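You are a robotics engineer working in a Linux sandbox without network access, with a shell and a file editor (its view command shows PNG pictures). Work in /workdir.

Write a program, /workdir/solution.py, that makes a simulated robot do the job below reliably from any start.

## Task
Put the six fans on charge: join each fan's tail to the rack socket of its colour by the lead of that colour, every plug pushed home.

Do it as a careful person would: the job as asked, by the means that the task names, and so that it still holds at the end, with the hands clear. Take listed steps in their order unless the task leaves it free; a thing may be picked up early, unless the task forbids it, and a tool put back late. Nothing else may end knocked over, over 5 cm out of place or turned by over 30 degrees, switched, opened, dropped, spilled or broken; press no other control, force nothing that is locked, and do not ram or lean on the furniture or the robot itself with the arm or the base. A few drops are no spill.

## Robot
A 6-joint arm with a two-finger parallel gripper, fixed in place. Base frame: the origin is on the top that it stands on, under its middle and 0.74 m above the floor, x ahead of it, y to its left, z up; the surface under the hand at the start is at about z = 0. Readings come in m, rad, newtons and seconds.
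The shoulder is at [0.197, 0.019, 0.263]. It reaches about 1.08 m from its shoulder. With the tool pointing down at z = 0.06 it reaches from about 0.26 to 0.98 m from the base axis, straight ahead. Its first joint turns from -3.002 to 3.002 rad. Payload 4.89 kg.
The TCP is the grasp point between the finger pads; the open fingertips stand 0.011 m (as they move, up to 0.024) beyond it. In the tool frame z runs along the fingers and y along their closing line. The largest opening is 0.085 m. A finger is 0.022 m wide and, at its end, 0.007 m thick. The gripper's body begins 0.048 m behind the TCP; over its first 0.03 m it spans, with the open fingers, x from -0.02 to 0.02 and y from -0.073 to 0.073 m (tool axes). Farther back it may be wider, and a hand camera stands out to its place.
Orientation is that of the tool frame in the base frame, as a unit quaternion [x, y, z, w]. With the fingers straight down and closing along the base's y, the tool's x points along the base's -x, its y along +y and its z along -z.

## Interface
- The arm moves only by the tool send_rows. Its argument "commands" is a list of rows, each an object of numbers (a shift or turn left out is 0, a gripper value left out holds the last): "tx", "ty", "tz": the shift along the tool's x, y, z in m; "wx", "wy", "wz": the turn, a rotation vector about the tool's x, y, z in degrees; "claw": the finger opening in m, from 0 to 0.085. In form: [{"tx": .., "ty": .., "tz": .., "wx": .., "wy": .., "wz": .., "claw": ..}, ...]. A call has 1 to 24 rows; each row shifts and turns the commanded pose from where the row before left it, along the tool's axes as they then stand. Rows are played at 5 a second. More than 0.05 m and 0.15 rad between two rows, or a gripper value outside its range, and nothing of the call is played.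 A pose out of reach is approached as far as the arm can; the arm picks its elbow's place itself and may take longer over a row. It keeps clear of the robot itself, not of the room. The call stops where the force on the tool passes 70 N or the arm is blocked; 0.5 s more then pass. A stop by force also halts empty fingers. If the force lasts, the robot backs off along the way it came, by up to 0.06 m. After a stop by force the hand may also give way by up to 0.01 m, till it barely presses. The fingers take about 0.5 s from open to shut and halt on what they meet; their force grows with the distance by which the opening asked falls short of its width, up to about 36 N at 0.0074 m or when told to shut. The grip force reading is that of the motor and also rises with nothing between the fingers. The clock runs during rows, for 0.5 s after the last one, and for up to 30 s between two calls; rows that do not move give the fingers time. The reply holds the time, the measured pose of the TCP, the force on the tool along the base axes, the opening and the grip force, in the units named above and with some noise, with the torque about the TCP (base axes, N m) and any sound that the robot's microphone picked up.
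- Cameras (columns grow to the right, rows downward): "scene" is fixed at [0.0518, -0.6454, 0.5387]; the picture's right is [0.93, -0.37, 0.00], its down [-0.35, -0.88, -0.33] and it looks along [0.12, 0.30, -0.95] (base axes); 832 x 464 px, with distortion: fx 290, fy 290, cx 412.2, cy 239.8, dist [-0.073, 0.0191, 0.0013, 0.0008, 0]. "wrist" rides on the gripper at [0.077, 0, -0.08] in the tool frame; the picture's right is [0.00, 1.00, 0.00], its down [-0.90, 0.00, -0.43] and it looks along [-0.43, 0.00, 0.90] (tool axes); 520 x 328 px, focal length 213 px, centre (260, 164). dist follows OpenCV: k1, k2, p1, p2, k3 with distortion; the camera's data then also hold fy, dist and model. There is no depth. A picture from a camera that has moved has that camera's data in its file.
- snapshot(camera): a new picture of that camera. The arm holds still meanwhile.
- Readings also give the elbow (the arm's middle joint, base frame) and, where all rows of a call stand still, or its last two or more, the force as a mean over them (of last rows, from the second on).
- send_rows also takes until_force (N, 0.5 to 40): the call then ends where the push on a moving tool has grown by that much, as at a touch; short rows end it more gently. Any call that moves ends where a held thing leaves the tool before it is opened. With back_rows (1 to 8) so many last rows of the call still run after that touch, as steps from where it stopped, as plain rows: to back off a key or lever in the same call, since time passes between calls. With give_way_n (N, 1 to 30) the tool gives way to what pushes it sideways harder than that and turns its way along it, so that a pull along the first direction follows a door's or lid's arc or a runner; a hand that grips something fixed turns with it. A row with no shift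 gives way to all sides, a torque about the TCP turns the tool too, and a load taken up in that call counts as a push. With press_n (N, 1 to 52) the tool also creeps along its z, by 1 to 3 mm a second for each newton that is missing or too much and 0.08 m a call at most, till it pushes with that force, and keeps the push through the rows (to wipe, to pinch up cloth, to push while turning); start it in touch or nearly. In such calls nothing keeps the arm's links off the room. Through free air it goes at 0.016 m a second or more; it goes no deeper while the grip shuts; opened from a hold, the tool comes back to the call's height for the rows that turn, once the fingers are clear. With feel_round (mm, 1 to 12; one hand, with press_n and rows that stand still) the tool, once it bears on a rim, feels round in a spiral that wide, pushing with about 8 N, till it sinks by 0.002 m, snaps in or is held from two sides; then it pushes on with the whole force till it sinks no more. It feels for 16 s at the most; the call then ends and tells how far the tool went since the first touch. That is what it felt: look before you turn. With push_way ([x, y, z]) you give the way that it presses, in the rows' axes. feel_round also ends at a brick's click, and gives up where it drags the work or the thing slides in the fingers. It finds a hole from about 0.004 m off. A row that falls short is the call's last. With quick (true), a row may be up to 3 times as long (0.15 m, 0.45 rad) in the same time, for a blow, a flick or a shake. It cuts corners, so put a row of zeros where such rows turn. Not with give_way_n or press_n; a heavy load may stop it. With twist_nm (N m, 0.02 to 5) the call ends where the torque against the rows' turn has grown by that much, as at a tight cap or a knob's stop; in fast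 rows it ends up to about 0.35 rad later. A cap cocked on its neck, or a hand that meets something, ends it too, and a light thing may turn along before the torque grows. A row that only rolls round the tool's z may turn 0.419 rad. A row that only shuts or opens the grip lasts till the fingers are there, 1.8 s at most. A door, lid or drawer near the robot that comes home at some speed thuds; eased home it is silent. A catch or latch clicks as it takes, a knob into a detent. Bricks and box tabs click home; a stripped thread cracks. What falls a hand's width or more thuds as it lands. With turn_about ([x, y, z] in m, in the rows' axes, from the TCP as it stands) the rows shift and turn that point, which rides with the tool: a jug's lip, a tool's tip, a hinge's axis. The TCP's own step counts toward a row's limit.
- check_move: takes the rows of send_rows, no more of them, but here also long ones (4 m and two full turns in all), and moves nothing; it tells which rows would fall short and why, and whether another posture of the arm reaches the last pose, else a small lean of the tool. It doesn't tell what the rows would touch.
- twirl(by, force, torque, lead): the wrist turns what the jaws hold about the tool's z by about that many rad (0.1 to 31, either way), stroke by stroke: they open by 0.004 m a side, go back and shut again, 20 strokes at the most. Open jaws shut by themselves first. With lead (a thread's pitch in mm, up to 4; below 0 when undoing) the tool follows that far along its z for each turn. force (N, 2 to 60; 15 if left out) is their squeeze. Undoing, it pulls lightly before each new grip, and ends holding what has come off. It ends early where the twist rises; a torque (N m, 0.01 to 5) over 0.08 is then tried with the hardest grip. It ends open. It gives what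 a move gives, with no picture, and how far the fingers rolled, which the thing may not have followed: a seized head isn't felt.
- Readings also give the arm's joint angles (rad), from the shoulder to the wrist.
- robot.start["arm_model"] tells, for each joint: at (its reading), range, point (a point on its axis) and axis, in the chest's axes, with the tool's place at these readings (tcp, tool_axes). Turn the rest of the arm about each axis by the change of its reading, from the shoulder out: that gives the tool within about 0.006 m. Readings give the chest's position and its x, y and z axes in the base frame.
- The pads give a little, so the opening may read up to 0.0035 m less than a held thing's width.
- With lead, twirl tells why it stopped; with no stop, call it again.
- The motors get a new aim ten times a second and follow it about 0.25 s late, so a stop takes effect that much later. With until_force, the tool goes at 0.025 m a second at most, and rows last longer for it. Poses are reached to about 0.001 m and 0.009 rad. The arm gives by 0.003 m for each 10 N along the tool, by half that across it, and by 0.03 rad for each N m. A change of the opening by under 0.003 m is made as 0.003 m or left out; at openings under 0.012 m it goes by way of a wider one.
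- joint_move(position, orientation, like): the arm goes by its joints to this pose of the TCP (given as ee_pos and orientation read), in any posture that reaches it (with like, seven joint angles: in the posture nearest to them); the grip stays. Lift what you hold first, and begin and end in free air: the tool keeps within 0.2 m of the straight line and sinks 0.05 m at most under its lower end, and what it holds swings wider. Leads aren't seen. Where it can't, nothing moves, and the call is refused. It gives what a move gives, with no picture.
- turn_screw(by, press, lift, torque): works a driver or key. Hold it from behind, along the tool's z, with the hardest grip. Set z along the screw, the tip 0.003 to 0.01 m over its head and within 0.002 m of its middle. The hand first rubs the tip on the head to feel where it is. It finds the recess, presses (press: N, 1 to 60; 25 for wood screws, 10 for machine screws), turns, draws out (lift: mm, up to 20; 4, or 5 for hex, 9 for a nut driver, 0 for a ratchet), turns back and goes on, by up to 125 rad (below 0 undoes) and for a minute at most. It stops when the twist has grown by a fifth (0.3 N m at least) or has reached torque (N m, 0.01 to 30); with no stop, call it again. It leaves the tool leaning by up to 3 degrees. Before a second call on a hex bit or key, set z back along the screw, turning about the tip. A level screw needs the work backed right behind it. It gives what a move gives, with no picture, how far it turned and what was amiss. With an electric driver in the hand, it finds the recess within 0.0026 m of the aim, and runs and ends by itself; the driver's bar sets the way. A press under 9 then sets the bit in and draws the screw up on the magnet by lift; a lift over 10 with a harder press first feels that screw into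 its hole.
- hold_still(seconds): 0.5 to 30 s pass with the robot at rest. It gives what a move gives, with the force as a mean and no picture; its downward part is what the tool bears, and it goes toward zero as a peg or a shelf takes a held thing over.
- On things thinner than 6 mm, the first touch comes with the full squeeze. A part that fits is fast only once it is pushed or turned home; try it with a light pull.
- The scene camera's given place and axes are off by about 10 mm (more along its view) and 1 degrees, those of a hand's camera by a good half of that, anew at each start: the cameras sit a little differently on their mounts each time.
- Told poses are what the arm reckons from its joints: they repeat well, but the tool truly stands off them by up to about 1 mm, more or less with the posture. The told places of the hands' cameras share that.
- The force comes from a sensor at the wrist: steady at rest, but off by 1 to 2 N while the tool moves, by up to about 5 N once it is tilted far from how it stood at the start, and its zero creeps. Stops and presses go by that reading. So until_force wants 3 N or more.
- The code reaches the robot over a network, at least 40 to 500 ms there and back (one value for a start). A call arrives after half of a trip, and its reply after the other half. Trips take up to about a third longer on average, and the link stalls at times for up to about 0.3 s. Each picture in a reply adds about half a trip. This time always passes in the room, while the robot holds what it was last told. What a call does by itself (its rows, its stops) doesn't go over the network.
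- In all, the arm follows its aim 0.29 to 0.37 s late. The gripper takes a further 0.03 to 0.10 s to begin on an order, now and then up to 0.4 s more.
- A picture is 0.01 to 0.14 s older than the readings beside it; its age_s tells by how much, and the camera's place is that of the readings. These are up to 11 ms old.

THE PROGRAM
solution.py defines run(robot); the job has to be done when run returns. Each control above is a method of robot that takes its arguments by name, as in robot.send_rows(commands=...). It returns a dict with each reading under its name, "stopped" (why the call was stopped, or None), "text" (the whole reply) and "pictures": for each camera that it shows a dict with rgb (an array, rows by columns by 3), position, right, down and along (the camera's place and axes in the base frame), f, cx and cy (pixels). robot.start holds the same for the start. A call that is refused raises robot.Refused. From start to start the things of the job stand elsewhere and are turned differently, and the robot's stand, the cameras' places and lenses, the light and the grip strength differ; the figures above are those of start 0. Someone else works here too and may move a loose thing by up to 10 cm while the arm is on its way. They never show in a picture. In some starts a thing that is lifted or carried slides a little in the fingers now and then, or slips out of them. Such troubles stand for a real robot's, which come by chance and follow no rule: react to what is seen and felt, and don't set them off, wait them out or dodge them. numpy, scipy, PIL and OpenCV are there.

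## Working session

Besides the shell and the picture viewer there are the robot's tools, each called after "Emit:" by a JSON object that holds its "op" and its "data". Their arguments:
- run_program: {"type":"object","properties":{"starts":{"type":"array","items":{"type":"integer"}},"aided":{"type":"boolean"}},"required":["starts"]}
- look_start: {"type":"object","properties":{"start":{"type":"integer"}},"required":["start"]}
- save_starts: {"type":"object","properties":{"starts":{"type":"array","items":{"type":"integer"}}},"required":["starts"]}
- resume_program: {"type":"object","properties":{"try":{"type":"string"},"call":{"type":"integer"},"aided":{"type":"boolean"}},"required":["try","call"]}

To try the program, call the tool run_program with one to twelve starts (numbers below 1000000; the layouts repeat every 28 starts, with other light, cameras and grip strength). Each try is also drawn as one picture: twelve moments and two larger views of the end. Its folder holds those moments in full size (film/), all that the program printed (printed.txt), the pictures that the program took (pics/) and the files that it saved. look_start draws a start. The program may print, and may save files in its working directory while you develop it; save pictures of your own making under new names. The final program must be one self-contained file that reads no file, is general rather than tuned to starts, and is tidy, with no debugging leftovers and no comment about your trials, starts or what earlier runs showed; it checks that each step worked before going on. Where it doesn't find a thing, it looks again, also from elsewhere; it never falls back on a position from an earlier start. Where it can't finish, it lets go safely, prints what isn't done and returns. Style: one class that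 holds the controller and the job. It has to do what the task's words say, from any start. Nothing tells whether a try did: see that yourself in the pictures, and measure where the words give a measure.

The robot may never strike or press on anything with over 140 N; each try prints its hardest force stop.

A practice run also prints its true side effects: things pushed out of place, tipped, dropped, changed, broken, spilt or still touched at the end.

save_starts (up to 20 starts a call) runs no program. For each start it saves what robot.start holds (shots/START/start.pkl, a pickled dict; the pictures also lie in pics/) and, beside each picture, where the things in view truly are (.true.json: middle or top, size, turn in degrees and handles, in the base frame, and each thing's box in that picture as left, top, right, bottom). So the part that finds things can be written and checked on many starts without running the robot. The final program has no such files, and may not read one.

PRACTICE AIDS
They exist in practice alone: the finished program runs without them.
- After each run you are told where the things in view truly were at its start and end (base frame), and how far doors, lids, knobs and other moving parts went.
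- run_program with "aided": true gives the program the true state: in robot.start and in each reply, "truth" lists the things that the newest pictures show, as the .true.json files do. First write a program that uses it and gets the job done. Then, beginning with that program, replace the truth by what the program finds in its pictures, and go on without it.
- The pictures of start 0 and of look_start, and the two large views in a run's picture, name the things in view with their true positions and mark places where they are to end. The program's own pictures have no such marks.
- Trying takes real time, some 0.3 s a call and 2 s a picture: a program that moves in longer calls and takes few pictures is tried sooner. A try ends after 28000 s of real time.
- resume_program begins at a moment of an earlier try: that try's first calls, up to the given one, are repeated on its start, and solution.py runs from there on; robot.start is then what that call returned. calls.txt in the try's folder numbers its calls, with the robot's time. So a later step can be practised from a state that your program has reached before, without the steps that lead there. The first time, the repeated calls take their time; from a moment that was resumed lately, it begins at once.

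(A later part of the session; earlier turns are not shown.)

```bash
cd /workdir; cat src/e_hands.py
```

```text
    # ---------------------------------------------------------- handling a plug

    def grasp_pose(self, plug):
        """The pose with the fingertips on the table on both sides of a lying plug."""
        position, axes = self.pose(np.r_[plug.place[:2], FINGERTIP] - GRIP_BACK * heading(plug.yaw), plug.yaw)
        return self.stretched((position, self.within_roll(position, axes)), UP * FINGERTIP)

    def carrying(self, kind, place, yaw=0.0):
        """The tool's pose that brings the middle of a plug in the fingers, level, to a place."""
        held = self.held.place if self.held else np.array([-GRIP_BACK, 0.0, FINGERTIP - BODY[kind][2]])
        axes = tool_axes(self.yaw + yaw)
        return self.stretched((self.to_base(place) - axes @ held, axes), held)

    def seat(self, colour, kind):
        """Where the middle of a plug's body is when the plug is home."""
        return self.holes[colour, kind] - (BODY[kind][0], 0, 0)

    def look_closely(self, plug):
        """Finds a lying plug again from straight above."""
        for _ in range(3):
            above = self.pose(np.r_[plug.place[:2], CLEAR] + 0.06 * heading(plug.yaw), plug.yaw)
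            if abs(self.roll_joint(*above)) > ROLL_RANGE - 0.1:
                above = self.pose(np.r_[plug.place[:2], CLEAR] + (0.06, 0, 0))
            self.travel(above, claw=OPENING[plug.kind], rest=1)
            kinds = [kind for kind in BODY if (plug.colour, kind) not in self.home]
            found = self.find_plugs(self.look(), plug.colour, kinds).get(plug.kind)
            if found is None or found.cost > GOOD_FIT + 0.2 * self.setbacks[plug.colour, plug.kind]:
                break
            if np.linalg.norm(found.place - plug.place) < 0.025:
                return found
            plug = found
        raise Trouble(f"the {plug.kind} {plug.colour} plug is not where it was expected")

    def hemmed_in(self, plug):
        """Whether a lying plug is too near the rack, or a plug in it, to be taken."""
        (x, y), (cosine, sine) = plug.place[:2], heading(plug.yaw)[:2]
        hand = max(0.045 * abs(sine) + 0.012 * abs(cosine), -0.095 * cosine)
        return x + hand > 0 or any(np.hypot(max(-0.04 - x, 0), y - self.holes[key][1]) < 0.03 for key in self.home)

    def take_hold(self, colour, kind, place, anyhow=False):
        """Checks the shut fingers' grip on the plug whose middle is at this place, and notes how it sits."""
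        gap = self.reading["finger_gap"]
        square, on_edge = abs(gap - 2 * BODY[kind][1]) < SQUARE_GRIP, abs(gap - 2 * BODY[kind][2]) < 0.002
        if not (square or on_edge or anyhow and gap > LEAST_GAP):
            raise Trouble(f"the fingers did not shut on the {kind} {colour} plug")
        position, axes = self.measured()
        self.held = SimpleNamespace(colour=colour, kind=kind, gap=gap, square=square, on_edge=on_edge, ends=None,
                                    place=(self.to_base(place) - position) @ axes * (1, 0, 1))
        if square:
            self.held.ends = self.body_ends(self.look(), self.held)

    def holding(self):
        """Whether what was taken is still in the fingers."""
        return self.held is not None and self.reading["finger_gap"] > max(self.held.gap - 0.003, LEAST_GAP)

    def pick(self, plug, anyhow=False):
        """Takes a lying plug by the sides of its body; anyhow: any hold on its lead will do."""
        position, axes = self.grasp_pose(plug)
        if self.hemmed_in(plug) or not self.can_take((position, axes), self.folded):
            raise Trouble(f"the {plug.kind} {plug.colour} plug is out of reach")
        if not self.travel((position + 0.016 * UP, axes), claw=OPENING[plug.kind]):
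            raise Trouble("the hand did not get to the plug")
        self.move((position - 0.002 * UP, axes), step=0.003, until_force=5, exact=True)
        touch = self.measured()[0]
        if touch[2] > position[2] + 0.0055:
            raise Trouble("a finger came down on something")
        self.move((np.r_[position[:2], touch[2] + 0.0011], axes), exact=True)
        if self.grip(0.0) > 2 * BODY[plug.kind][1] + SQUARE_GRIP:
            self.flatten(plug.kind)
        self.take_hold(plug.colour, plug.kind, np.r_[plug.place[:2], BODY[plug.kind][2]], anyhow)

    def flatten(self, kind):
        """Takes a plug that its cord keeps tilted higher up, and presses it flat on the table."""
        low, axes = self.aim, self.aim_axes
        for rise in (0.008, 0.004):
            self.grip(OPENING[kind])
            self.move((low + rise * UP, axes), exact=True)
            if self.grip(0.0) > 2 * BODY[kind][2]:
                self.move((low - 0.016 * UP, axes), step=0.0016, until_force=32, exact=True)
            if abs(self.reading["finger_gap"] - 2 * BODY[kind][1]) < SQUARE_GRIP:
                return

    def pull_out(self, key):
        """Takes a plug out of its hole again."""
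        (colour, kind), seat, shaken = key, self.seat(*key), self.shaken
        if not self.travel(self.carrying(kind, seat), claw=OPENING[kind], rest=1):
            raise Trouble("the hand did not get to the plug")
        self.home.discard(key)
        self.grip(0.0)
        self.take_hold(colour, kind, seat)
        pulled = self.move(self.pushing(key, -0.014), step=0.002, until_force=38, exact=True)
        if not (pulled and self.holding()):
            self.home.add(key)
            self.shaken = True
            self.let_go()
            raise Trouble(f"the {kind} {colour} plug would not come out")
        self.shaken = shaken
        self.carry(self.pushing(key, -0.035), step=0.01, exact=True)

    def carry(self, *goals, **options):
        """Moves the held plug, and checks that it is still there."""
        done = self.move(*goals, **options)
        if not self.holding():
            raise Trouble(f"the {self.held.kind} {self.held.colour} plug slipped out of the fingers")
        if not done:
            raise Trouble("the hand was held up on its way")

    def landing(self, kind, place, yaw, folded, wider=0.0):
        """The tool's way down to a place on which a hanging lead comes to lie as an open U."""
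        aside = (1 if kind == "large" else -1) * (0.045 + wider) * heading(yaw + np.pi / 2)
        over = place[:2] + (0.055 * heading(yaw) + aside)[:2]
        return [self.pose(point, yaw) for point in (np.r_[over, 0.255 if folded else 0.30], np.r_[over, 0.24],
                                                    np.r_[place[:2], 0.16] + 0.005 * heading(yaw), place)]

    def can_land(self, kind, place, yaw, folded):
        """Whether the arm can follow that way; only near enough where that opens the U more."""
        poses = self.landing(kind, place, yaw, folded)
        opening = poses[0][0] - poses[2][0]
        for position, axes in poses:
            short = self.within_reach(position, axes, folded) - position
            if (np.linalg.norm(short) > (0.05 if short @ opening > -0.0006 else 0.01)
                    or abs(self.roll_joint(position, axes, folded)) > ROLL_RANGE - 0.3):
                return False
        level = [(np.r_[position[:2], CLEAR], axes) for position, axes in ((self.aim, self.aim_axes), poses[-1])]
        return folded != self.folded or self.passable(self.path(level + poses[::-1]))

    def land_lead(self, place, yaw, wider=0.0):
        """Lifts the held lead clear, and lowers it with the tool at this place."""
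        hang, *down = self.landing(self.held.kind, place, yaw, self.folded, wider)
        start, start_yaw = self.to_rack(self.aim), yaw_of(self.aim_axes) - self.yaw
        end = self.to_rack(hang[0])
        self.carry(self.pose(np.r_[start[:2], max(start[2], 0.08)], start_yaw), step=0.02)
        self.carry(self.pose((min(start[0], -0.09), start[1], end[2]), start_yaw),
                   self.pose((min(-0.09, (start[0] + end[0]) / 2), (start[1] + end[1]) / 2, end[2]), start_yaw),
                   step=0.03)
        self.carry(hang, step=0.03, rest=5)
        self.carry(*down, step=0.02)

    def set_down(self):
        """Lowers the held plug on to the table, so that it lies flat, lets go and rises."""
        place, axes = self.to_rack(self.aim), self.aim_axes
        place[0] = min(place[0], -0.06)
        tilted, height = axes, 0.0
        if self.held.on_edge:
            side = 1 if self.setbacks[self.held.colour, self.held.kind] % 2 else -1
            tilted, height = axes @ turn((0.7 * side, 0, 0)), 0.006
        for _ in range(5):
            low = self.to_base(np.r_[place[:2], height]) - FINGERTIP * tilted[:, 2]
            goals = [(self.to_base(place), axes), (low + 0.02 * UP, tilted), (low - 0.001 * UP, tilted)]
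            if self.passable(self.path(goals, exact=True)):
                break
            place[1] -= np.copysign(0.015, place[1])
        self.move(*goals[:2], step=0.02)
        self.move(goals[2], step=0.003, until_force=4, exact=True)
        self.let_go()

    def let_go(self):
        self.grip(min(0.085, self.reading["finger_gap"] + 0.011))
        self.held = None
        self.move((np.r_[self.aim[:2], max(self.aim[2], CLEAR)], self.aim_axes), step=0.025)

    def has_slid(self, view):
        """Whether the plug sits otherwise in the fingers than when it was taken."""
        ends = self.body_ends(view, self.held)
        if ends is None or self.held.ends is None:
            return True
        back, front = ends - self.held.ends
        return abs(back + front) > 2.4 or abs(back - front) > 3.2

    def pushing(self, key, depth, offset=(0.0, 0.0)):
        """The tool's pose with a plug's tip this deep in its hole; empty fingers are at its shoulders."""
        kind = key[1]
        place = self.seat(*key) + (depth - TIP[kind], *offset)
        if self.held is None:
            place += (GRIP_BACK - BODY[kind][0] - FINGER_WIDTH / 2, 0.0, -0.001)
        return self.carrying(kind, place)

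    def depth(self, key):
        """How deep the tip of the plug that is being pushed is in its hole."""
        return (self.measured()[0] - self.pushing(key, 0.0)[0]) @ heading(self.yaw)

    def push(self, key, offset, force):
        """Pushes a plug in with this force, and eases off."""
        self.move(self.pushing(key, TIP[key[1]] + 0.022, offset), step=0.0016, until_force=force, exact=True)
        if not self.reading["stopped"]:
            self.move(self.pushing(key, self.depth(key), offset), step=0.004, exact=True)

    def jiggle(self, key, offset, strains):
        """Works a plug in that sticks; the strains are how far the yielding arm aims beyond it."""
        depth = self.depth(key)
        for strain, shift in product(strains, JIGGLE):
            if not self.move(self.pushing(key, depth + strain, offset + shift), step=0.0016, exact=True):
                break
            if self.snapped:
                break
        self.move(self.pushing(key, self.depth(key), offset), step=0.004, exact=True)

    def plug_in(self, offsets):
        """Pushes the held plug in, trying these (left, up) offsets; if it does not snap, backs it out."""
        key, self.snapped = (self.held.colour, self.held.kind), False
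        for offset in offsets:
            self.carry(self.pushing(key, -0.005, offset), step=0.015, rest=1, exact=True)
            self.push(key, offset, 22)
            if not self.snapped and self.depth(key) > 0.0016:
                self.jiggle(key, offset, (0.010, 0.014))
            if self.snapped:
                self.push(key, offset, 20)
            if self.snapped or self.depth(key) > 0.0035:
                self.let_go()
                if not self.snapped:
                    self.press_home(key)
                if self.snapped:
                    self.home.add(key)
                else:
                    self.pull_out(key)
                return key in self.home
            self.carry(self.pushing(key, -0.005, offset), step=0.005, exact=True)
        self.carry(self.pushing(key, -0.04), step=0.015, exact=True)
        return False

    def press_home(self, key):
        """Pushes a plug that is part way in by its shoulders, which leaves it free to line up."""
        if not self.travel(self.pushing(key, -0.002), claw=0.028):
            raise Trouble("the hand did not get behind the plug")
        self.grip(0.008)
        self.push(key, OFFSETS[0], 22)
        if not self.snapped and self.depth(key) < TIP[key[1]] + 0.004:
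            self.jiggle(key, OFFSETS[0], (0.010, 0.015, 0.020))
        self.move(self.pushing(key, self.depth(key) - 0.003), step=0.004, exact=True)
        self.grip(0.017)
        self.let_go()
```

```bash
cd /workdir; cat src/f_job.py src/z_run.py; cat dev/t_dev.py; cat dev/t_drop.py; cat dev/s.py; cat dev/edit.py
```

```text
    # ------------------------------------------------------------------ the job

    def survey(self):
        """Maps the table, finds the loose plugs and tells which leads lie under others."""
        self.fold(False)
        views = []
        back, aside = ((-0.04, 0.19), (-0.10, 0.24), (-0.01, 0.15))[sum(self.setbacks.values()) % 3]
        for y in sorted((-aside, aside), key=lambda y: abs(y - self.to_rack(self.aim)[1])):
            self.travel(self.pose((back, y, 0.26), 0.0, -0.5), claw=0.0, rest=1)
            views.append(self.look())
        middles = [self.hand_at(view)[0][1] for view in views]
        charts = [self.sample(view, self.paint(view).labels, self.to_base(MAP), UNSEEN, cv2.INTER_NEAREST)
                  for view in views]
        nearer = np.abs(MAP[..., 1] - middles[0]) < np.abs(MAP[..., 1] - middles[1])
        self.chart = np.where((charts[1] == UNSEEN) | nearer & (charts[0] != UNSEEN), *charts)
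        self.loose, self.covered = {}, set()
        for number, colour in enumerate(COLOURS):
            own = self.chart == number
            kinds = [kind for kind in BODY if (colour, kind) not in self.home]
            if not kinds or not own.any():
                continue
            middle = np.median(MAP[own][:, 1])
            best, other = (views[i] for i in np.argsort(np.abs(middle - np.array(middles))))
            plugs = self.find_plugs(best, colour, kinds)
            if len(plugs) < len(kinds):
                plugs = {**self.find_plugs(other, colour, kinds), **plugs}
            self.loose.update({(colour, kind): plug for kind, plug in plugs.items()})
            if self.lies_under(best, colour):
                self.covered.add(colour)

    def lies_under(self, view, colour):
        """Whether another lead cuts this one's picture in pieces."""
        labels = self.paint(view).labels

        def pieces(number, least):
            mask = cv2.morphologyEx((labels == number).astype(np.uint8), cv2.MORPH_CLOSE, np.ones((2, 2)))
            count, parts, stats, _ = cv2.connectedComponentsWithStats(mask)
            return [parts == part for part in range(1, count) if stats[part, cv2.CC_STAT_AREA] >= least]

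        own = COLOURS.index(colour)
        cuts = sum(cv2.dilate(piece.astype(np.uint8), np.ones((9, 9))) for piece in pieces(own, 25)) >= 2
        return any(np.any(cuts & piece) for other in range(TABLE) if other != own for piece in pieces(other, 90))

    def zone(self, place, yaw, along, across):
        """The chart's labels in a rectangle, given by its limits from a place and heading."""
        grid = np.stack(np.meshgrid(np.arange(*along, 0.002), np.arange(*across, 0.002)), -1)
        spots = place[:2] + grid @ turn(UP * yaw)[:2, :2].T
        rows, columns = np.moveaxis(np.round((spots - MAP[0, 0, :2]) / CELL).astype(int), -1, 0)
        inside = (rows >= 0) & (rows < MAP.shape[0]) & (columns >= 0) & (columns < MAP.shape[1])
        return np.where(inside, self.chart[rows * inside, columns * inside], UNSEEN)

    def plugged(self, colour):
        """The kinds of this lead's plugs that are home."""
        return [kind for kind in BODY if (colour, kind) in self.home]

    def in_lane(self, colour):
        """The other unplugged leads that lie where this one will come down."""
        labels = self.zone(self.holes[colour, "large"], 0.0, (-0.19 - self.ways[colour].back, -0.005),
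                           (-0.018, 0.082))
        return {other for number, other in enumerate(COLOURS)
                if other != colour and not self.plugged(other) and (labels == number).sum() > 12}

    def beside(self, plug, near, far):
        """The chart's labels where the fingers come down, between these distances from a plug's axis."""
        return np.hstack([self.zone(plug.place, plug.yaw, (-0.017, 0.007), across)
                          for across in ((near, far), (-far, -near))])

    def takeable(self, plug):
        return not self.hemmed_in(plug) and self.posture_for(self.grasp_pose(plug)) is not None

    def awkwardness(self, plug):
        """About 0 for a plug that is easy to take, and 1 or more for a hard one."""
        width = BODY[plug.kind][1]
        crowding = np.mean(self.beside(plug, width + 0.005, width + 0.015) < TABLE)
        return (min(1.0, 8 * crowding) + 1.2 * (plug.colour in self.covered) + 1.0 * (plug.cost > GOOD_FIT)
                + 0.7 * self.setbacks[plug.colour, plug.kind] + 10.0 * (not self.takeable(plug)))

    def free_place(self, plug):
        """The roomiest place and heading at which to lay a lead aside."""
        taken = (self.chart != TABLE) & (self.chart != COLOURS.index(plug.colour))
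        taken = cv2.morphologyEx(taken.astype(np.uint8), cv2.MORPH_OPEN, np.ones((2, 2))) > 0
        for colour in COLOURS:
            if colour != plug.colour and (colour, "small") not in self.home:
                aside = MAP[..., 1] - self.holes[colour, "large"][1]
                taken |= (MAP[..., 0] > -0.19 - self.ways[colour].back) & (aside > -0.018) & (aside < 0.082)
        taken[[0, -1]] = taken[:, [0, -1]] = True
        room = cv2.distanceTransform((~taken).astype(np.uint8), cv2.DIST_L2, 3) * CELL
        room -= cv2.distanceTransform(taken.astype(np.uint8), cv2.DIST_L2, 3) * CELL
        side = 1 if plug.kind == "large" else -1
        lead = np.array([(0.02, 0), (-0.03, 0), (-0.08, 0), (-0.115, 0.025), (-0.08, 0.055),
                         (-0.03, 0.055), (0.01, 0.055), (-0.04, 0.025)]) * (1, side)
        choices = []
        for yaw in np.radians((0, 45, -45, 90, -90)):
            spots = MAP[150:400:10, 100:-100:10].reshape(-1, 3)
            cells = np.round((spots[:, None, :2] + lead @ turn(UP * yaw)[:2, :2].T - MAP[0, 0, :2]) / CELL)
            cells = np.clip(cells.astype(int), 0, np.array(room.shape) - 1)
            clear = np.minimum(room[cells[..., 0], cells[..., 1]], 0.025)
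            worth = (clear.mean(1) + clear.min(1) - 0.003 * abs(yaw)
                     - 0.01 * np.linalg.norm(spots - plug.place, axis=1))
            choices += [(value, spot, yaw) for value, spot in zip(worth, spots)]
        barred = []
        for _, spot, yaw in sorted(choices, key=lambda choice: -choice[0]):
            low = self.pose(np.r_[spot[:2], FINGERTIP], yaw)
            if (any(np.linalg.norm(spot - other) < 0.025 for other in barred)
                    or not self.can_take(low, self.ways[plug.colour].folded, 0.4)):
                continue
            if self.can_land(plug.kind, np.r_[spot[:2], FINGERTIP], yaw, self.folded):
                return spot, yaw
            barred.append(spot)
        raise Trouble("there is no room to lay a lead aside")

    def posture_for(self, *poses):
        """False or True: the wrist out or folded, whichever takes all the poses; or None."""
        return next((folded for folded in (self.folded, not self.folded)
                     if all(self.can_take(pose, folded) for pose in poses)), None)

    def approach(self, colour, kind):
        """The tool's poses with a plug in front of its hole, and with the plug home."""
        seat = self.seat(colour, kind)
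        return [self.carrying(kind, seat - (back, 0, 0)) for back in (0.045 if kind == "large" else 0.06, 0.0)]

    def way_in(self, colour):
        """Whether the wrist must be folded for a lead, and how far short of its socket it must land."""
        ahead, home = self.approach(colour, "large")
        for back in (0.0, 0.04, 0.08, 0.12):
            for folded in (False, True):
                if (self.can_take(ahead, folded) and self.can_take(home, folded)
                        and self.can_land("large", self.to_rack(ahead[0]) - (back, 0, 0), 0.0, folded)):
                    return SimpleNamespace(folded=folded, back=back)
        return SimpleNamespace(folded=bool(self.posture_for(ahead, home)), back=0.0)

    def lay_aside(self, plug, by_cord=False):
        """Moves a whole lead to a free part of the table."""
        self.fold(not self.can_take(self.grasp_pose(plug), False))
        if not by_cord:
            plug = self.look_closely(plug)
        place, yaw = self.free_place(plug)
        self.pick(plug, anyhow=by_cord or self.setbacks[plug.colour, plug.kind] > 0)
        self.shifts[plug.colour] += not by_cord
        self.land_lead(np.r_[place[:2], 0.045], yaw)
        self.set_down()

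    def untangle(self, plug):
        """Lays a lead aside by a free stretch of its cord, for when its plugs cannot be taken."""
        colour = plug.colour
        self.shifts[colour] += 1
        spots, stretches = MAP[self.chart == COLOURS.index(colour)], []
        for spot in spots[::15]:
            near = spots[np.linalg.norm(spots - spot, axis=1) < 0.012]
            x, y, _ = np.linalg.svd(near - near.mean(0), full_matrices=False)[2][0]
            cord = self.expected(colour, "small", near.mean(0), wrap(2 * np.arctan2(y, x)) / 2)
            if len(near) > 40 and self.takeable(cord):
                crowding = np.mean(self.beside(cord, 0.005, 0.022) != TABLE)
                stretches.append((crowding + 0.01 * np.cos(100 * spot[:2].sum() + 2 * self.shifts[colour]), cord))
        if not stretches:
            raise Trouble(f"the {colour} lead is out of reach")
        self.lay_aside(min(stretches, key=lambda stretch: stretch[0])[1], by_cord=True)
        for kind in BODY:
            self.setbacks[colour, kind] = 0

    def connect(self, plug):
        """Takes a plug from the table and pushes it home."""
        poses = [self.grasp_pose(plug), *self.approach(plug.colour, plug.kind)]
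        if self.plugged(plug.colour):
            self.fold(bool(self.posture_for(*poses)))
            plug = self.look_closely(plug)
            folded = self.posture_for(self.grasp_pose(plug), *poses[1:])
            self.fold(self.folded if folded is None else folded)
        else:
            way = self.ways[plug.colour]
            if not self.can_take(poses[0], way.folded):
                return self.lay_aside(plug)
            self.fold(way.folded)
            plug = self.look_closely(plug)
        self.pick(plug, anyhow=self.setbacks[plug.colour, plug.kind] > 1)
        self.bring_home()

    def redo(self, plug):
        """Pulls a plug out and plugs it in anew; a lead's only plugged end is thus laid afresh."""
        key = plug.colour, plug.kind
        self.fold(self.ways[plug.colour].folded or not self.can_take(self.approach(*key)[0], False))
        self.pull_out(key)
        self.setbacks[key] += 1
        self.setbacks[plug.colour, OTHER_END[plug.kind]] = 0
        self.bring_home(wider=0.03 * (self.setbacks[key] % 2))

    def bring_home(self, wider=0.0):
        """Plugs the held plug in, and takes it afresh if it has slid or meets the rim."""
        colour, kind = self.held.colour, self.held.kind
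        if not self.plugged(colour):
            place = self.to_rack(self.approach(colour, kind)[0][0])
            self.land_lead(place - (self.ways[colour].back, 0, 0), 0.0, wider)
        for offsets in (OFFSETS[:1], OFFSETS[:3], OFFSETS):
            position, axes = self.approach(colour, kind)[0]
            self.carry((np.r_[self.aim[:2], position[2]], self.aim_axes), (position, axes), step=0.02, rest=1)
            view, last = self.look(), len(offsets) == len(OFFSETS)
            self.sight_hole(view, (colour, kind))
            if self.held.square and (last or not self.has_slid(view)) and self.plug_in(offsets):
                return
            if last:
                raise Trouble(f"the {kind} {colour} plug did not go home")
            self.set_down()
            self.pick(self.look_closely(self.expected(colour, kind, self.to_rack(self.aim))))

    @staticmethod
    def expected(colour, kind, place, yaw=0.0):
        """A plug that is not seen yet, but should lie near this place."""
        return SimpleNamespace(colour=colour, kind=kind, place=np.r_[place[:2], BODY[kind][2]], yaw=yaw, cost=0.0)

    def loose_end(self, colour):
        """Where the other plug of a lead that has one end home should lie."""
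        kind = OTHER_END[self.plugged(colour)[0]]
        return self.expected(colour, kind, self.holes[colour, kind] - (0.075 + self.ways[colour].back, 0, 0))

    def next_step(self):
        """The best thing to do next: (method, plug)."""
        half_done = [colour for colour in COLOURS if len(self.plugged(colour)) == 1]
        for plug in map(self.loose_end, half_done):
            if not self.setbacks[plug.colour, plug.kind]:
                return self.connect, plug
        self.survey()
        steps = []
        for colour in half_done:
            guess, kind = self.loose_end(colour), self.plugged(colour)[0]
            steps.append((self.awkwardness(self.loose.get((colour, guess.kind), guess)) - 1.0,
                          self.connect, self.loose.get((colour, guess.kind), guess)))
            steps.append((0.9 + 0.7 * self.setbacks[colour, kind], self.redo,
                          self.expected(colour, kind, self.seat(colour, kind))))
        for (colour, kind), plug in self.loose.items():
            if self.plugged(colour):
                continue
            effort = self.awkwardness(plug)
            if kind == "large":
                steps.append((effort + 3.0 * bool(self.in_lane(colour)), self.connect, plug))
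            waiting = [len(self.in_lane(other)) for other in COLOURS
                       if not self.plugged(other) and colour in self.in_lane(other)]
            steps.append((effort + 0.6 + 0.3 * min(waiting, default=8) + 0.2 * (kind == "small")
                          + 0.7 * self.shifts[colour], self.lay_aside, plug))
        for number, colour in enumerate(COLOURS):
            if not self.plugged(colour) and (self.chart == number).sum() > 300:
                steps.append((3.2 + 1.2 * (colour in self.covered) + 0.7 * self.shifts[colour], self.untangle,
                              self.expected(colour, "small", MAP[self.chart == number].mean(0))))
        if not steps:
            raise Trouble("no loose plug is in sight")
        return min(steps, key=lambda step: step[0])[1:]

    def inspect(self):
        """Looks at the plugs that went home from above; tells which are gone or stand out of the row."""
        self.fold(False)
        fronts, doubtful = {}, []
        eye = turn(-UP * self.yaw) @ tool_axes(self.yaw) @ (CAMERA + CAMERA_AXES @ self.mount[:3])
        for pair in (COLOURS[:2], COLOURS[2:4], COLOURS[4:]):
            keys = [(colour, kind) for colour in pair for kind in self.plugged(colour)]
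            if not keys:
                continue
            x, y, _ = np.mean([self.holes[key] for key in keys], axis=0)
            self.travel(self.pose((x - 0.009, y, 0.21) - eye), claw=0.085, rest=1)
            view = self.look()
            for key in keys:
                plug = self.fit_plug(view, *key, self.seat(*key), np.eye(3), (0.004, 0.001, 0.0005, 0.01, 0.01, 0.01))
                if plug is None or plug.shown < 0.4:
                    doubtful.append(key)
                else:
                    fronts[key] = plug.place[:2] + (BODY[plug.kind][0], 0.0)
        if fronts:
            x, y = np.array(list(fronts.values())).T
            gaps = least_squares(lambda row: row[0] + row[1] * y - x, (0.0, 0.0), loss="soft_l1", f_scale=0.0002).fun
            doubtful += [key for key, gap in zip(fronts, gaps) if gap > 0.0017]
        return [key for key in doubtful if self.doubts[key] < 2]

    def recover(self):
        """Puts down whatever is held and gets the hand clear."""
        if self.held is not None and self.reading["finger_gap"] > LEAST_GAP:
            self.set_down()
        else:
            self.let_go()

    def work(self):
        """Does the whole job; tells whether it got as far as the last look at all the plugs."""
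        self.find_rack()
        self.measure_rack()
        self.ways = {colour: self.way_in(colour) for colour in COLOURS}
        for _ in range(60):
            plug = None
            try:
                doubtful = self.inspect() if self.shaken or len(self.home) == len(HOLES) else []
                self.shaken = len(doubtful) > 1
                if doubtful:
                    self.doubts[doubtful[0]] += 1
                    step, plug = self.redo, self.expected(*doubtful[0], self.seat(*doubtful[0]))
                elif len(self.home) < len(HOLES):
                    step, plug = self.next_step()
                else:
                    return True
                step(plug)
            except Trouble as trouble:
                print(f"Setback: {trouble}.")
                self.setbacks[(plug.colour, plug.kind) if plug else None] += 1
                self.shaken |= plug is not None and self.setbacks[plug.colour, plug.kind] == 2
                self.recover()
        return False

    def run(self):
        try:
            checked = self.work()
            self.travel(self.pose((-0.10, 0.0, 0.22)))
        except (Trouble, self.robot.Refused) as trouble:
            print(f"Stopped: {trouble}.")
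            checked = False
            self.recover()
        missing = [f"{kind} {colour}" for colour, kind in HOLES if (colour, kind) not in self.home]
        if missing:
            print("Not done. These plugs are not home:", ", ".join(missing))
        else:
            print("All six fans are on charge." if checked else "All plugs went home; the last check is not done.")


def run(robot):
    FanCharger(robot).run()


import pickle,time,traceback,sys
def mm(v): return np.round(np.array(v)*1e3,1).tolist()
class Dev(FanCharger):
    def say(self,*a):
        open('dev.txt','a').write(' '.join(['%4.0f'%self.reading['time_s'],*map(str,a)])+'\n')
    def look(self,camera='wrist'):
        r=self.robot.snapshot(camera=camera)
        v=self.as_view(r['pictures'][camera],camera=='wrist'); v.truth=r.get('truth'); v.n=len(self.log); v.time=self.reading['time_s']
        self.log.append(SimpleNamespace(**{**vars(v),'held':self.held and SimpleNamespace(**vars(self.held)),'home':set(self.home)})); self.last=v; return v
    def true(self,c,k):
        for x in self.last.truth or []:
            if x['name']==f'{k} {c} plug': return 'TRUE',mm(self.to_rack(x['centre'])),round(np.degrees(wrap(np.radians(x['yaw']+90)-self.yaw))),x['tilt']
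        return ()
    def passable(self,poses):
        ok=super().passable(poses)
        if not ok: self.say('  impassable to',mm(self.to_rack(poses[-1][0])))
        return ok
    def follow(self,poses):
        r=self.reading; p=self.measured()[0]
        ok=super().follow(poses)
        if (not ok and 'changed by as much' not in str(r['stopped'])) or self.reading is not r:
            self.say('  LAG' if ok else '  SHORT',mm(self.to_rack(poses[-1][0])),mm(self.to_rack(p)),mm(self.to_rack(self.aim)),str(r['stopped'])[:90],r['joint angles'] if not ok else '')
        F=np.round(np.array(r['contact_force'])@turn(UP*self.yaw),1).tolist()
        if self.trace and (r['stopped'] or np.linalg.norm(F)>3): self.say('   push',mm(self.to_rack(p)),'F',F,'gap',r['finger_gap'],str(r['stopped'])[:17],r.get('heard') or '')
        elif r.get('heard') or np.linalg.norm(F)>6: self.say('  heard',r.get('heard'),F,mm(self.to_rack(p)))
        return ok
    def measure_rack(self):
        super().measure_rack(); self.say('rack',self.origin.round(4),np.degrees(self.yaw).round(2),'mount',mm(self.mount[:3]),np.degrees(self.mount[3:]).round(2))
    def way_in(self,c):
        w=super().way_in(c)
        if w.folded or w.back: self.say('WAY',c,w)
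        return w
    def fold(self,f):
        if f!=self.folded: self.say('fold',f)
        super().fold(f)
    def next_step(self):
        if sum(self.setbacks.values())>24: raise KeyError('too many setbacks')
        s,p=super().next_step(); self.say('STEP v%d'%self.last.n,s.__name__,p.kind,p.colour,'awk %.2f'%self.awkwardness(p),'covered',self.covered or '','loose',len(self.loose),'home',len(self.home)); return s,p
    def look_closely(self,plug):
        p=super().look_closely(plug); self.say(' seen v%d'%self.last.n,mm(p.place),round(np.degrees(p.yaw)),'edge' if abs(p.axes[2,1])>0.7 else 'flat','roll %d'%np.degrees(np.arcsin(p.axes[2,1])),'cost %.2f'%p.cost,*self.true(p.colour,p.kind)); return p
    def grip(self,o):
        z=self.to_rack(self.measured()[0])[2]; g=super().grip(o)
        if o==0: self.say(' grip z',mm(z),'gap',g,self.reading['grasp_force'])
        return g
    def body_ends(self,v,p):
        e=super().body_ends(v,p)
        if p.ends is not None or e is None: self.say(' ends v%d'%v.n,None if e is None else (e-p.ends).round(1),*self.true(p.colour,p.kind))
        return e
    def free_place(self,plug):
        p,y=super().free_place(plug); self.say(' aside to',mm(p),round(np.degrees(y))); return p,y
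    def plug_in(self,o):
        self.trace=True
        try:
            ok=super().plug_in(o)
            if not ok: self.say(' BLOCKED')
            return ok
        finally: self.trace=False
    def press_home(self,key):
        self.say(' PRESS',*key); super().press_home(key); self.say(' pressed',self.snapped)
    def jiggle(self,key,*a):
        self.say(' JIGGLE',*key,mm(self.depth(key))); super().jiggle(key,*a); self.say(' jiggled',self.snapped,mm(self.depth(key)))
    def pull_out(self,key):
        self.say(' PULL',*key); t=self.trace; self.trace=True
        try: super().pull_out(key)
        finally: self.trace=t
    def sight_hole(self,v,key):
        h=self.holes[key]; super().sight_hole(v,key); e=self.holes[key]-h
        if np.abs(e).max()>0.0012 or not e.any(): self.say(' HOLE',*key,mm(e))
    def inspect(self):
        self.insp=True
        try:
            r=super().inspect()
            if r: self.say('DOUBT',r)
            return r
        finally: self.insp=False
    def fit_plug(self,v,c,k,*a):
        p=super().fit_plug(v,c,k,*a)
        if self.insp: self.say(' insp v%d'%v.n,c,k,p and (mm(p.place-self.seat(c,k)),round(float(p.shown),2),round(float(p.misfit),2)),*self.true(c,k))
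        return p
    def recover(self):
        self.say('SETBACK',sys.exc_info()[1]); super().recover()
def finish(d,t):
    print('home',len(d.home),'pictures',len(d.log),'sim %.0f real %.0f'%(d.reading['time_s'],time.time()-t),'cpu %.0f'%time.process_time())
    for v in d.log: v.rgb=cv2.imencode('.png',v.rgb)[1]
    pickle.dump(dict(views=d.log,mount=d.mount,origin=d.origin,yaw=d.yaw,holes=d.holes),open('log.pkl','wb'))
_print=print
def print(*a):
    if not str(a[0]).startswith('Setback'): _print(*a)
def make(robot,cls=None):
    d=(cls or Dev)(robot); d.log=[]; d.last=SimpleNamespace(n=-1,truth=None); d.trace=d.insp=False; return d
def run(robot):
    d=make(robot); t=time.time()
    try: d.run()
    except Exception: d.say(traceback.format_exc()); print(traceback.format_exc()[-600:])
    finish(d,t)
class Drop(Dev):
    drops=0
    def carry(self,*goals,**o):
        if self.drops<4 and not self.trace and self.rng.random()<0.09:
            self.drops+=1
            poses=self.path(goals,o.get('step',0.04),o.get('exact',False))
            self.move(*poses[:max(1,int(len(poses)*self.rng.random()))],exact=True,step=0.05)
            self.say('DROP',self.held.kind,self.held.colour,mm(self.to_rack(self.aim)))
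            self.move(claw=self.held.gap+0.012,rest=2); self.move(claw=0.0,rest=3)
            goals=()
        super().carry(*goals,**o)
def run(robot):
    d=make(robot,Drop); t=time.time(); d.rng=np.random.default_rng(int(robot.start['pictures']['wrist']['rgb'].sum()))
    try: d.run()
    except Exception: d.say(traceback.format_exc()); print(traceback.format_exc()[-600:])
    finish(d,t)
# summary of the anomalies in runs whose names start with the argument
import sys,glob,re
for pat in sys.argv[1:]:
  for d in sorted(glob.glob(f'/workdir/runs/{pat}*')):
    try: L=open(d+'/dev.txt').read().splitlines()
    except Exception: print(d,'no trace'); continue
    print('==',d.split('/')[-1],open(d+'/printed.txt').read().strip().splitlines()[-1],'| aside',sum('lay_aside' in l for l in L),'folds',sum(' fold ' in l for l in L),'impass',sum('impassable' in l for l in L),'lag',sum('LAG' in l for l in L))
    step=""; shown=None; ins=[]; n=0
    for l in L:
        odd=False
        if 'STEP' in l: step=l; odd='redo' in l or 'untangle' in l or float(re.search(r'awk (\S+)',l).group(1))>0.5
        elif ' ends ' in l:
            m=re.search(r'ends v\d+ \[\s*(\S+)\s+(\S+)\s*\]',l)
            odd=not m or abs(float(m[1])+float(m[2]))>2.4 or abs(float(m[1])-float(m[2]))>3.2
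        elif ' seen ' in l:
            m=re.search(r'\[(\S+), (\S+), \S+\] (\S+) (\w+).*cost (\S+)( TRUE \[(\S+), (\S+), \S+\] (\S+) (\S+))?',l)
            odd=m[4]=='edge' or float(m[5])>0.3
            if m[6]: odd|=abs(float(m[1])-float(m[7]))>2.5 or abs(float(m[2])-float(m[8]))>2.5 or abs(float(m[3])-float(m[9]))>6 or abs(float(m[10])-90)>7
        elif ' insp ' in l:
            m=re.search(r'\(\[(\S+),',l); ins.append(float(m[1]) if m else -99)
        else: odd=any(k in l for k in ('DROP','SETBACK','BLOCKED','SHORT','PRESS','pressed','JIGGLE','jiggled','PULL','HOLE','DOUBT','heard','Error','File'))
        if odd:
            if step!=shown and l!=step and n<26: print(step[:60])
            shown=step; n+=1; n<=26 and print(l[:170])
    print('   insp',ins)
def edit(f,pairs):
    f='/workdir/'+f; s=open(f).read()
    for a,b in pairs:
        if isinstance(a,tuple):
            i=s.index(a[0]); j=s.index(a[1],i) if a[1] else len(s); s=s[:i]+b+s[j:]
        else:
            assert s.count(a)==1,(f,a,s.count(a)); s=s.replace(a,b)
    open(f,'w').write(s)
```

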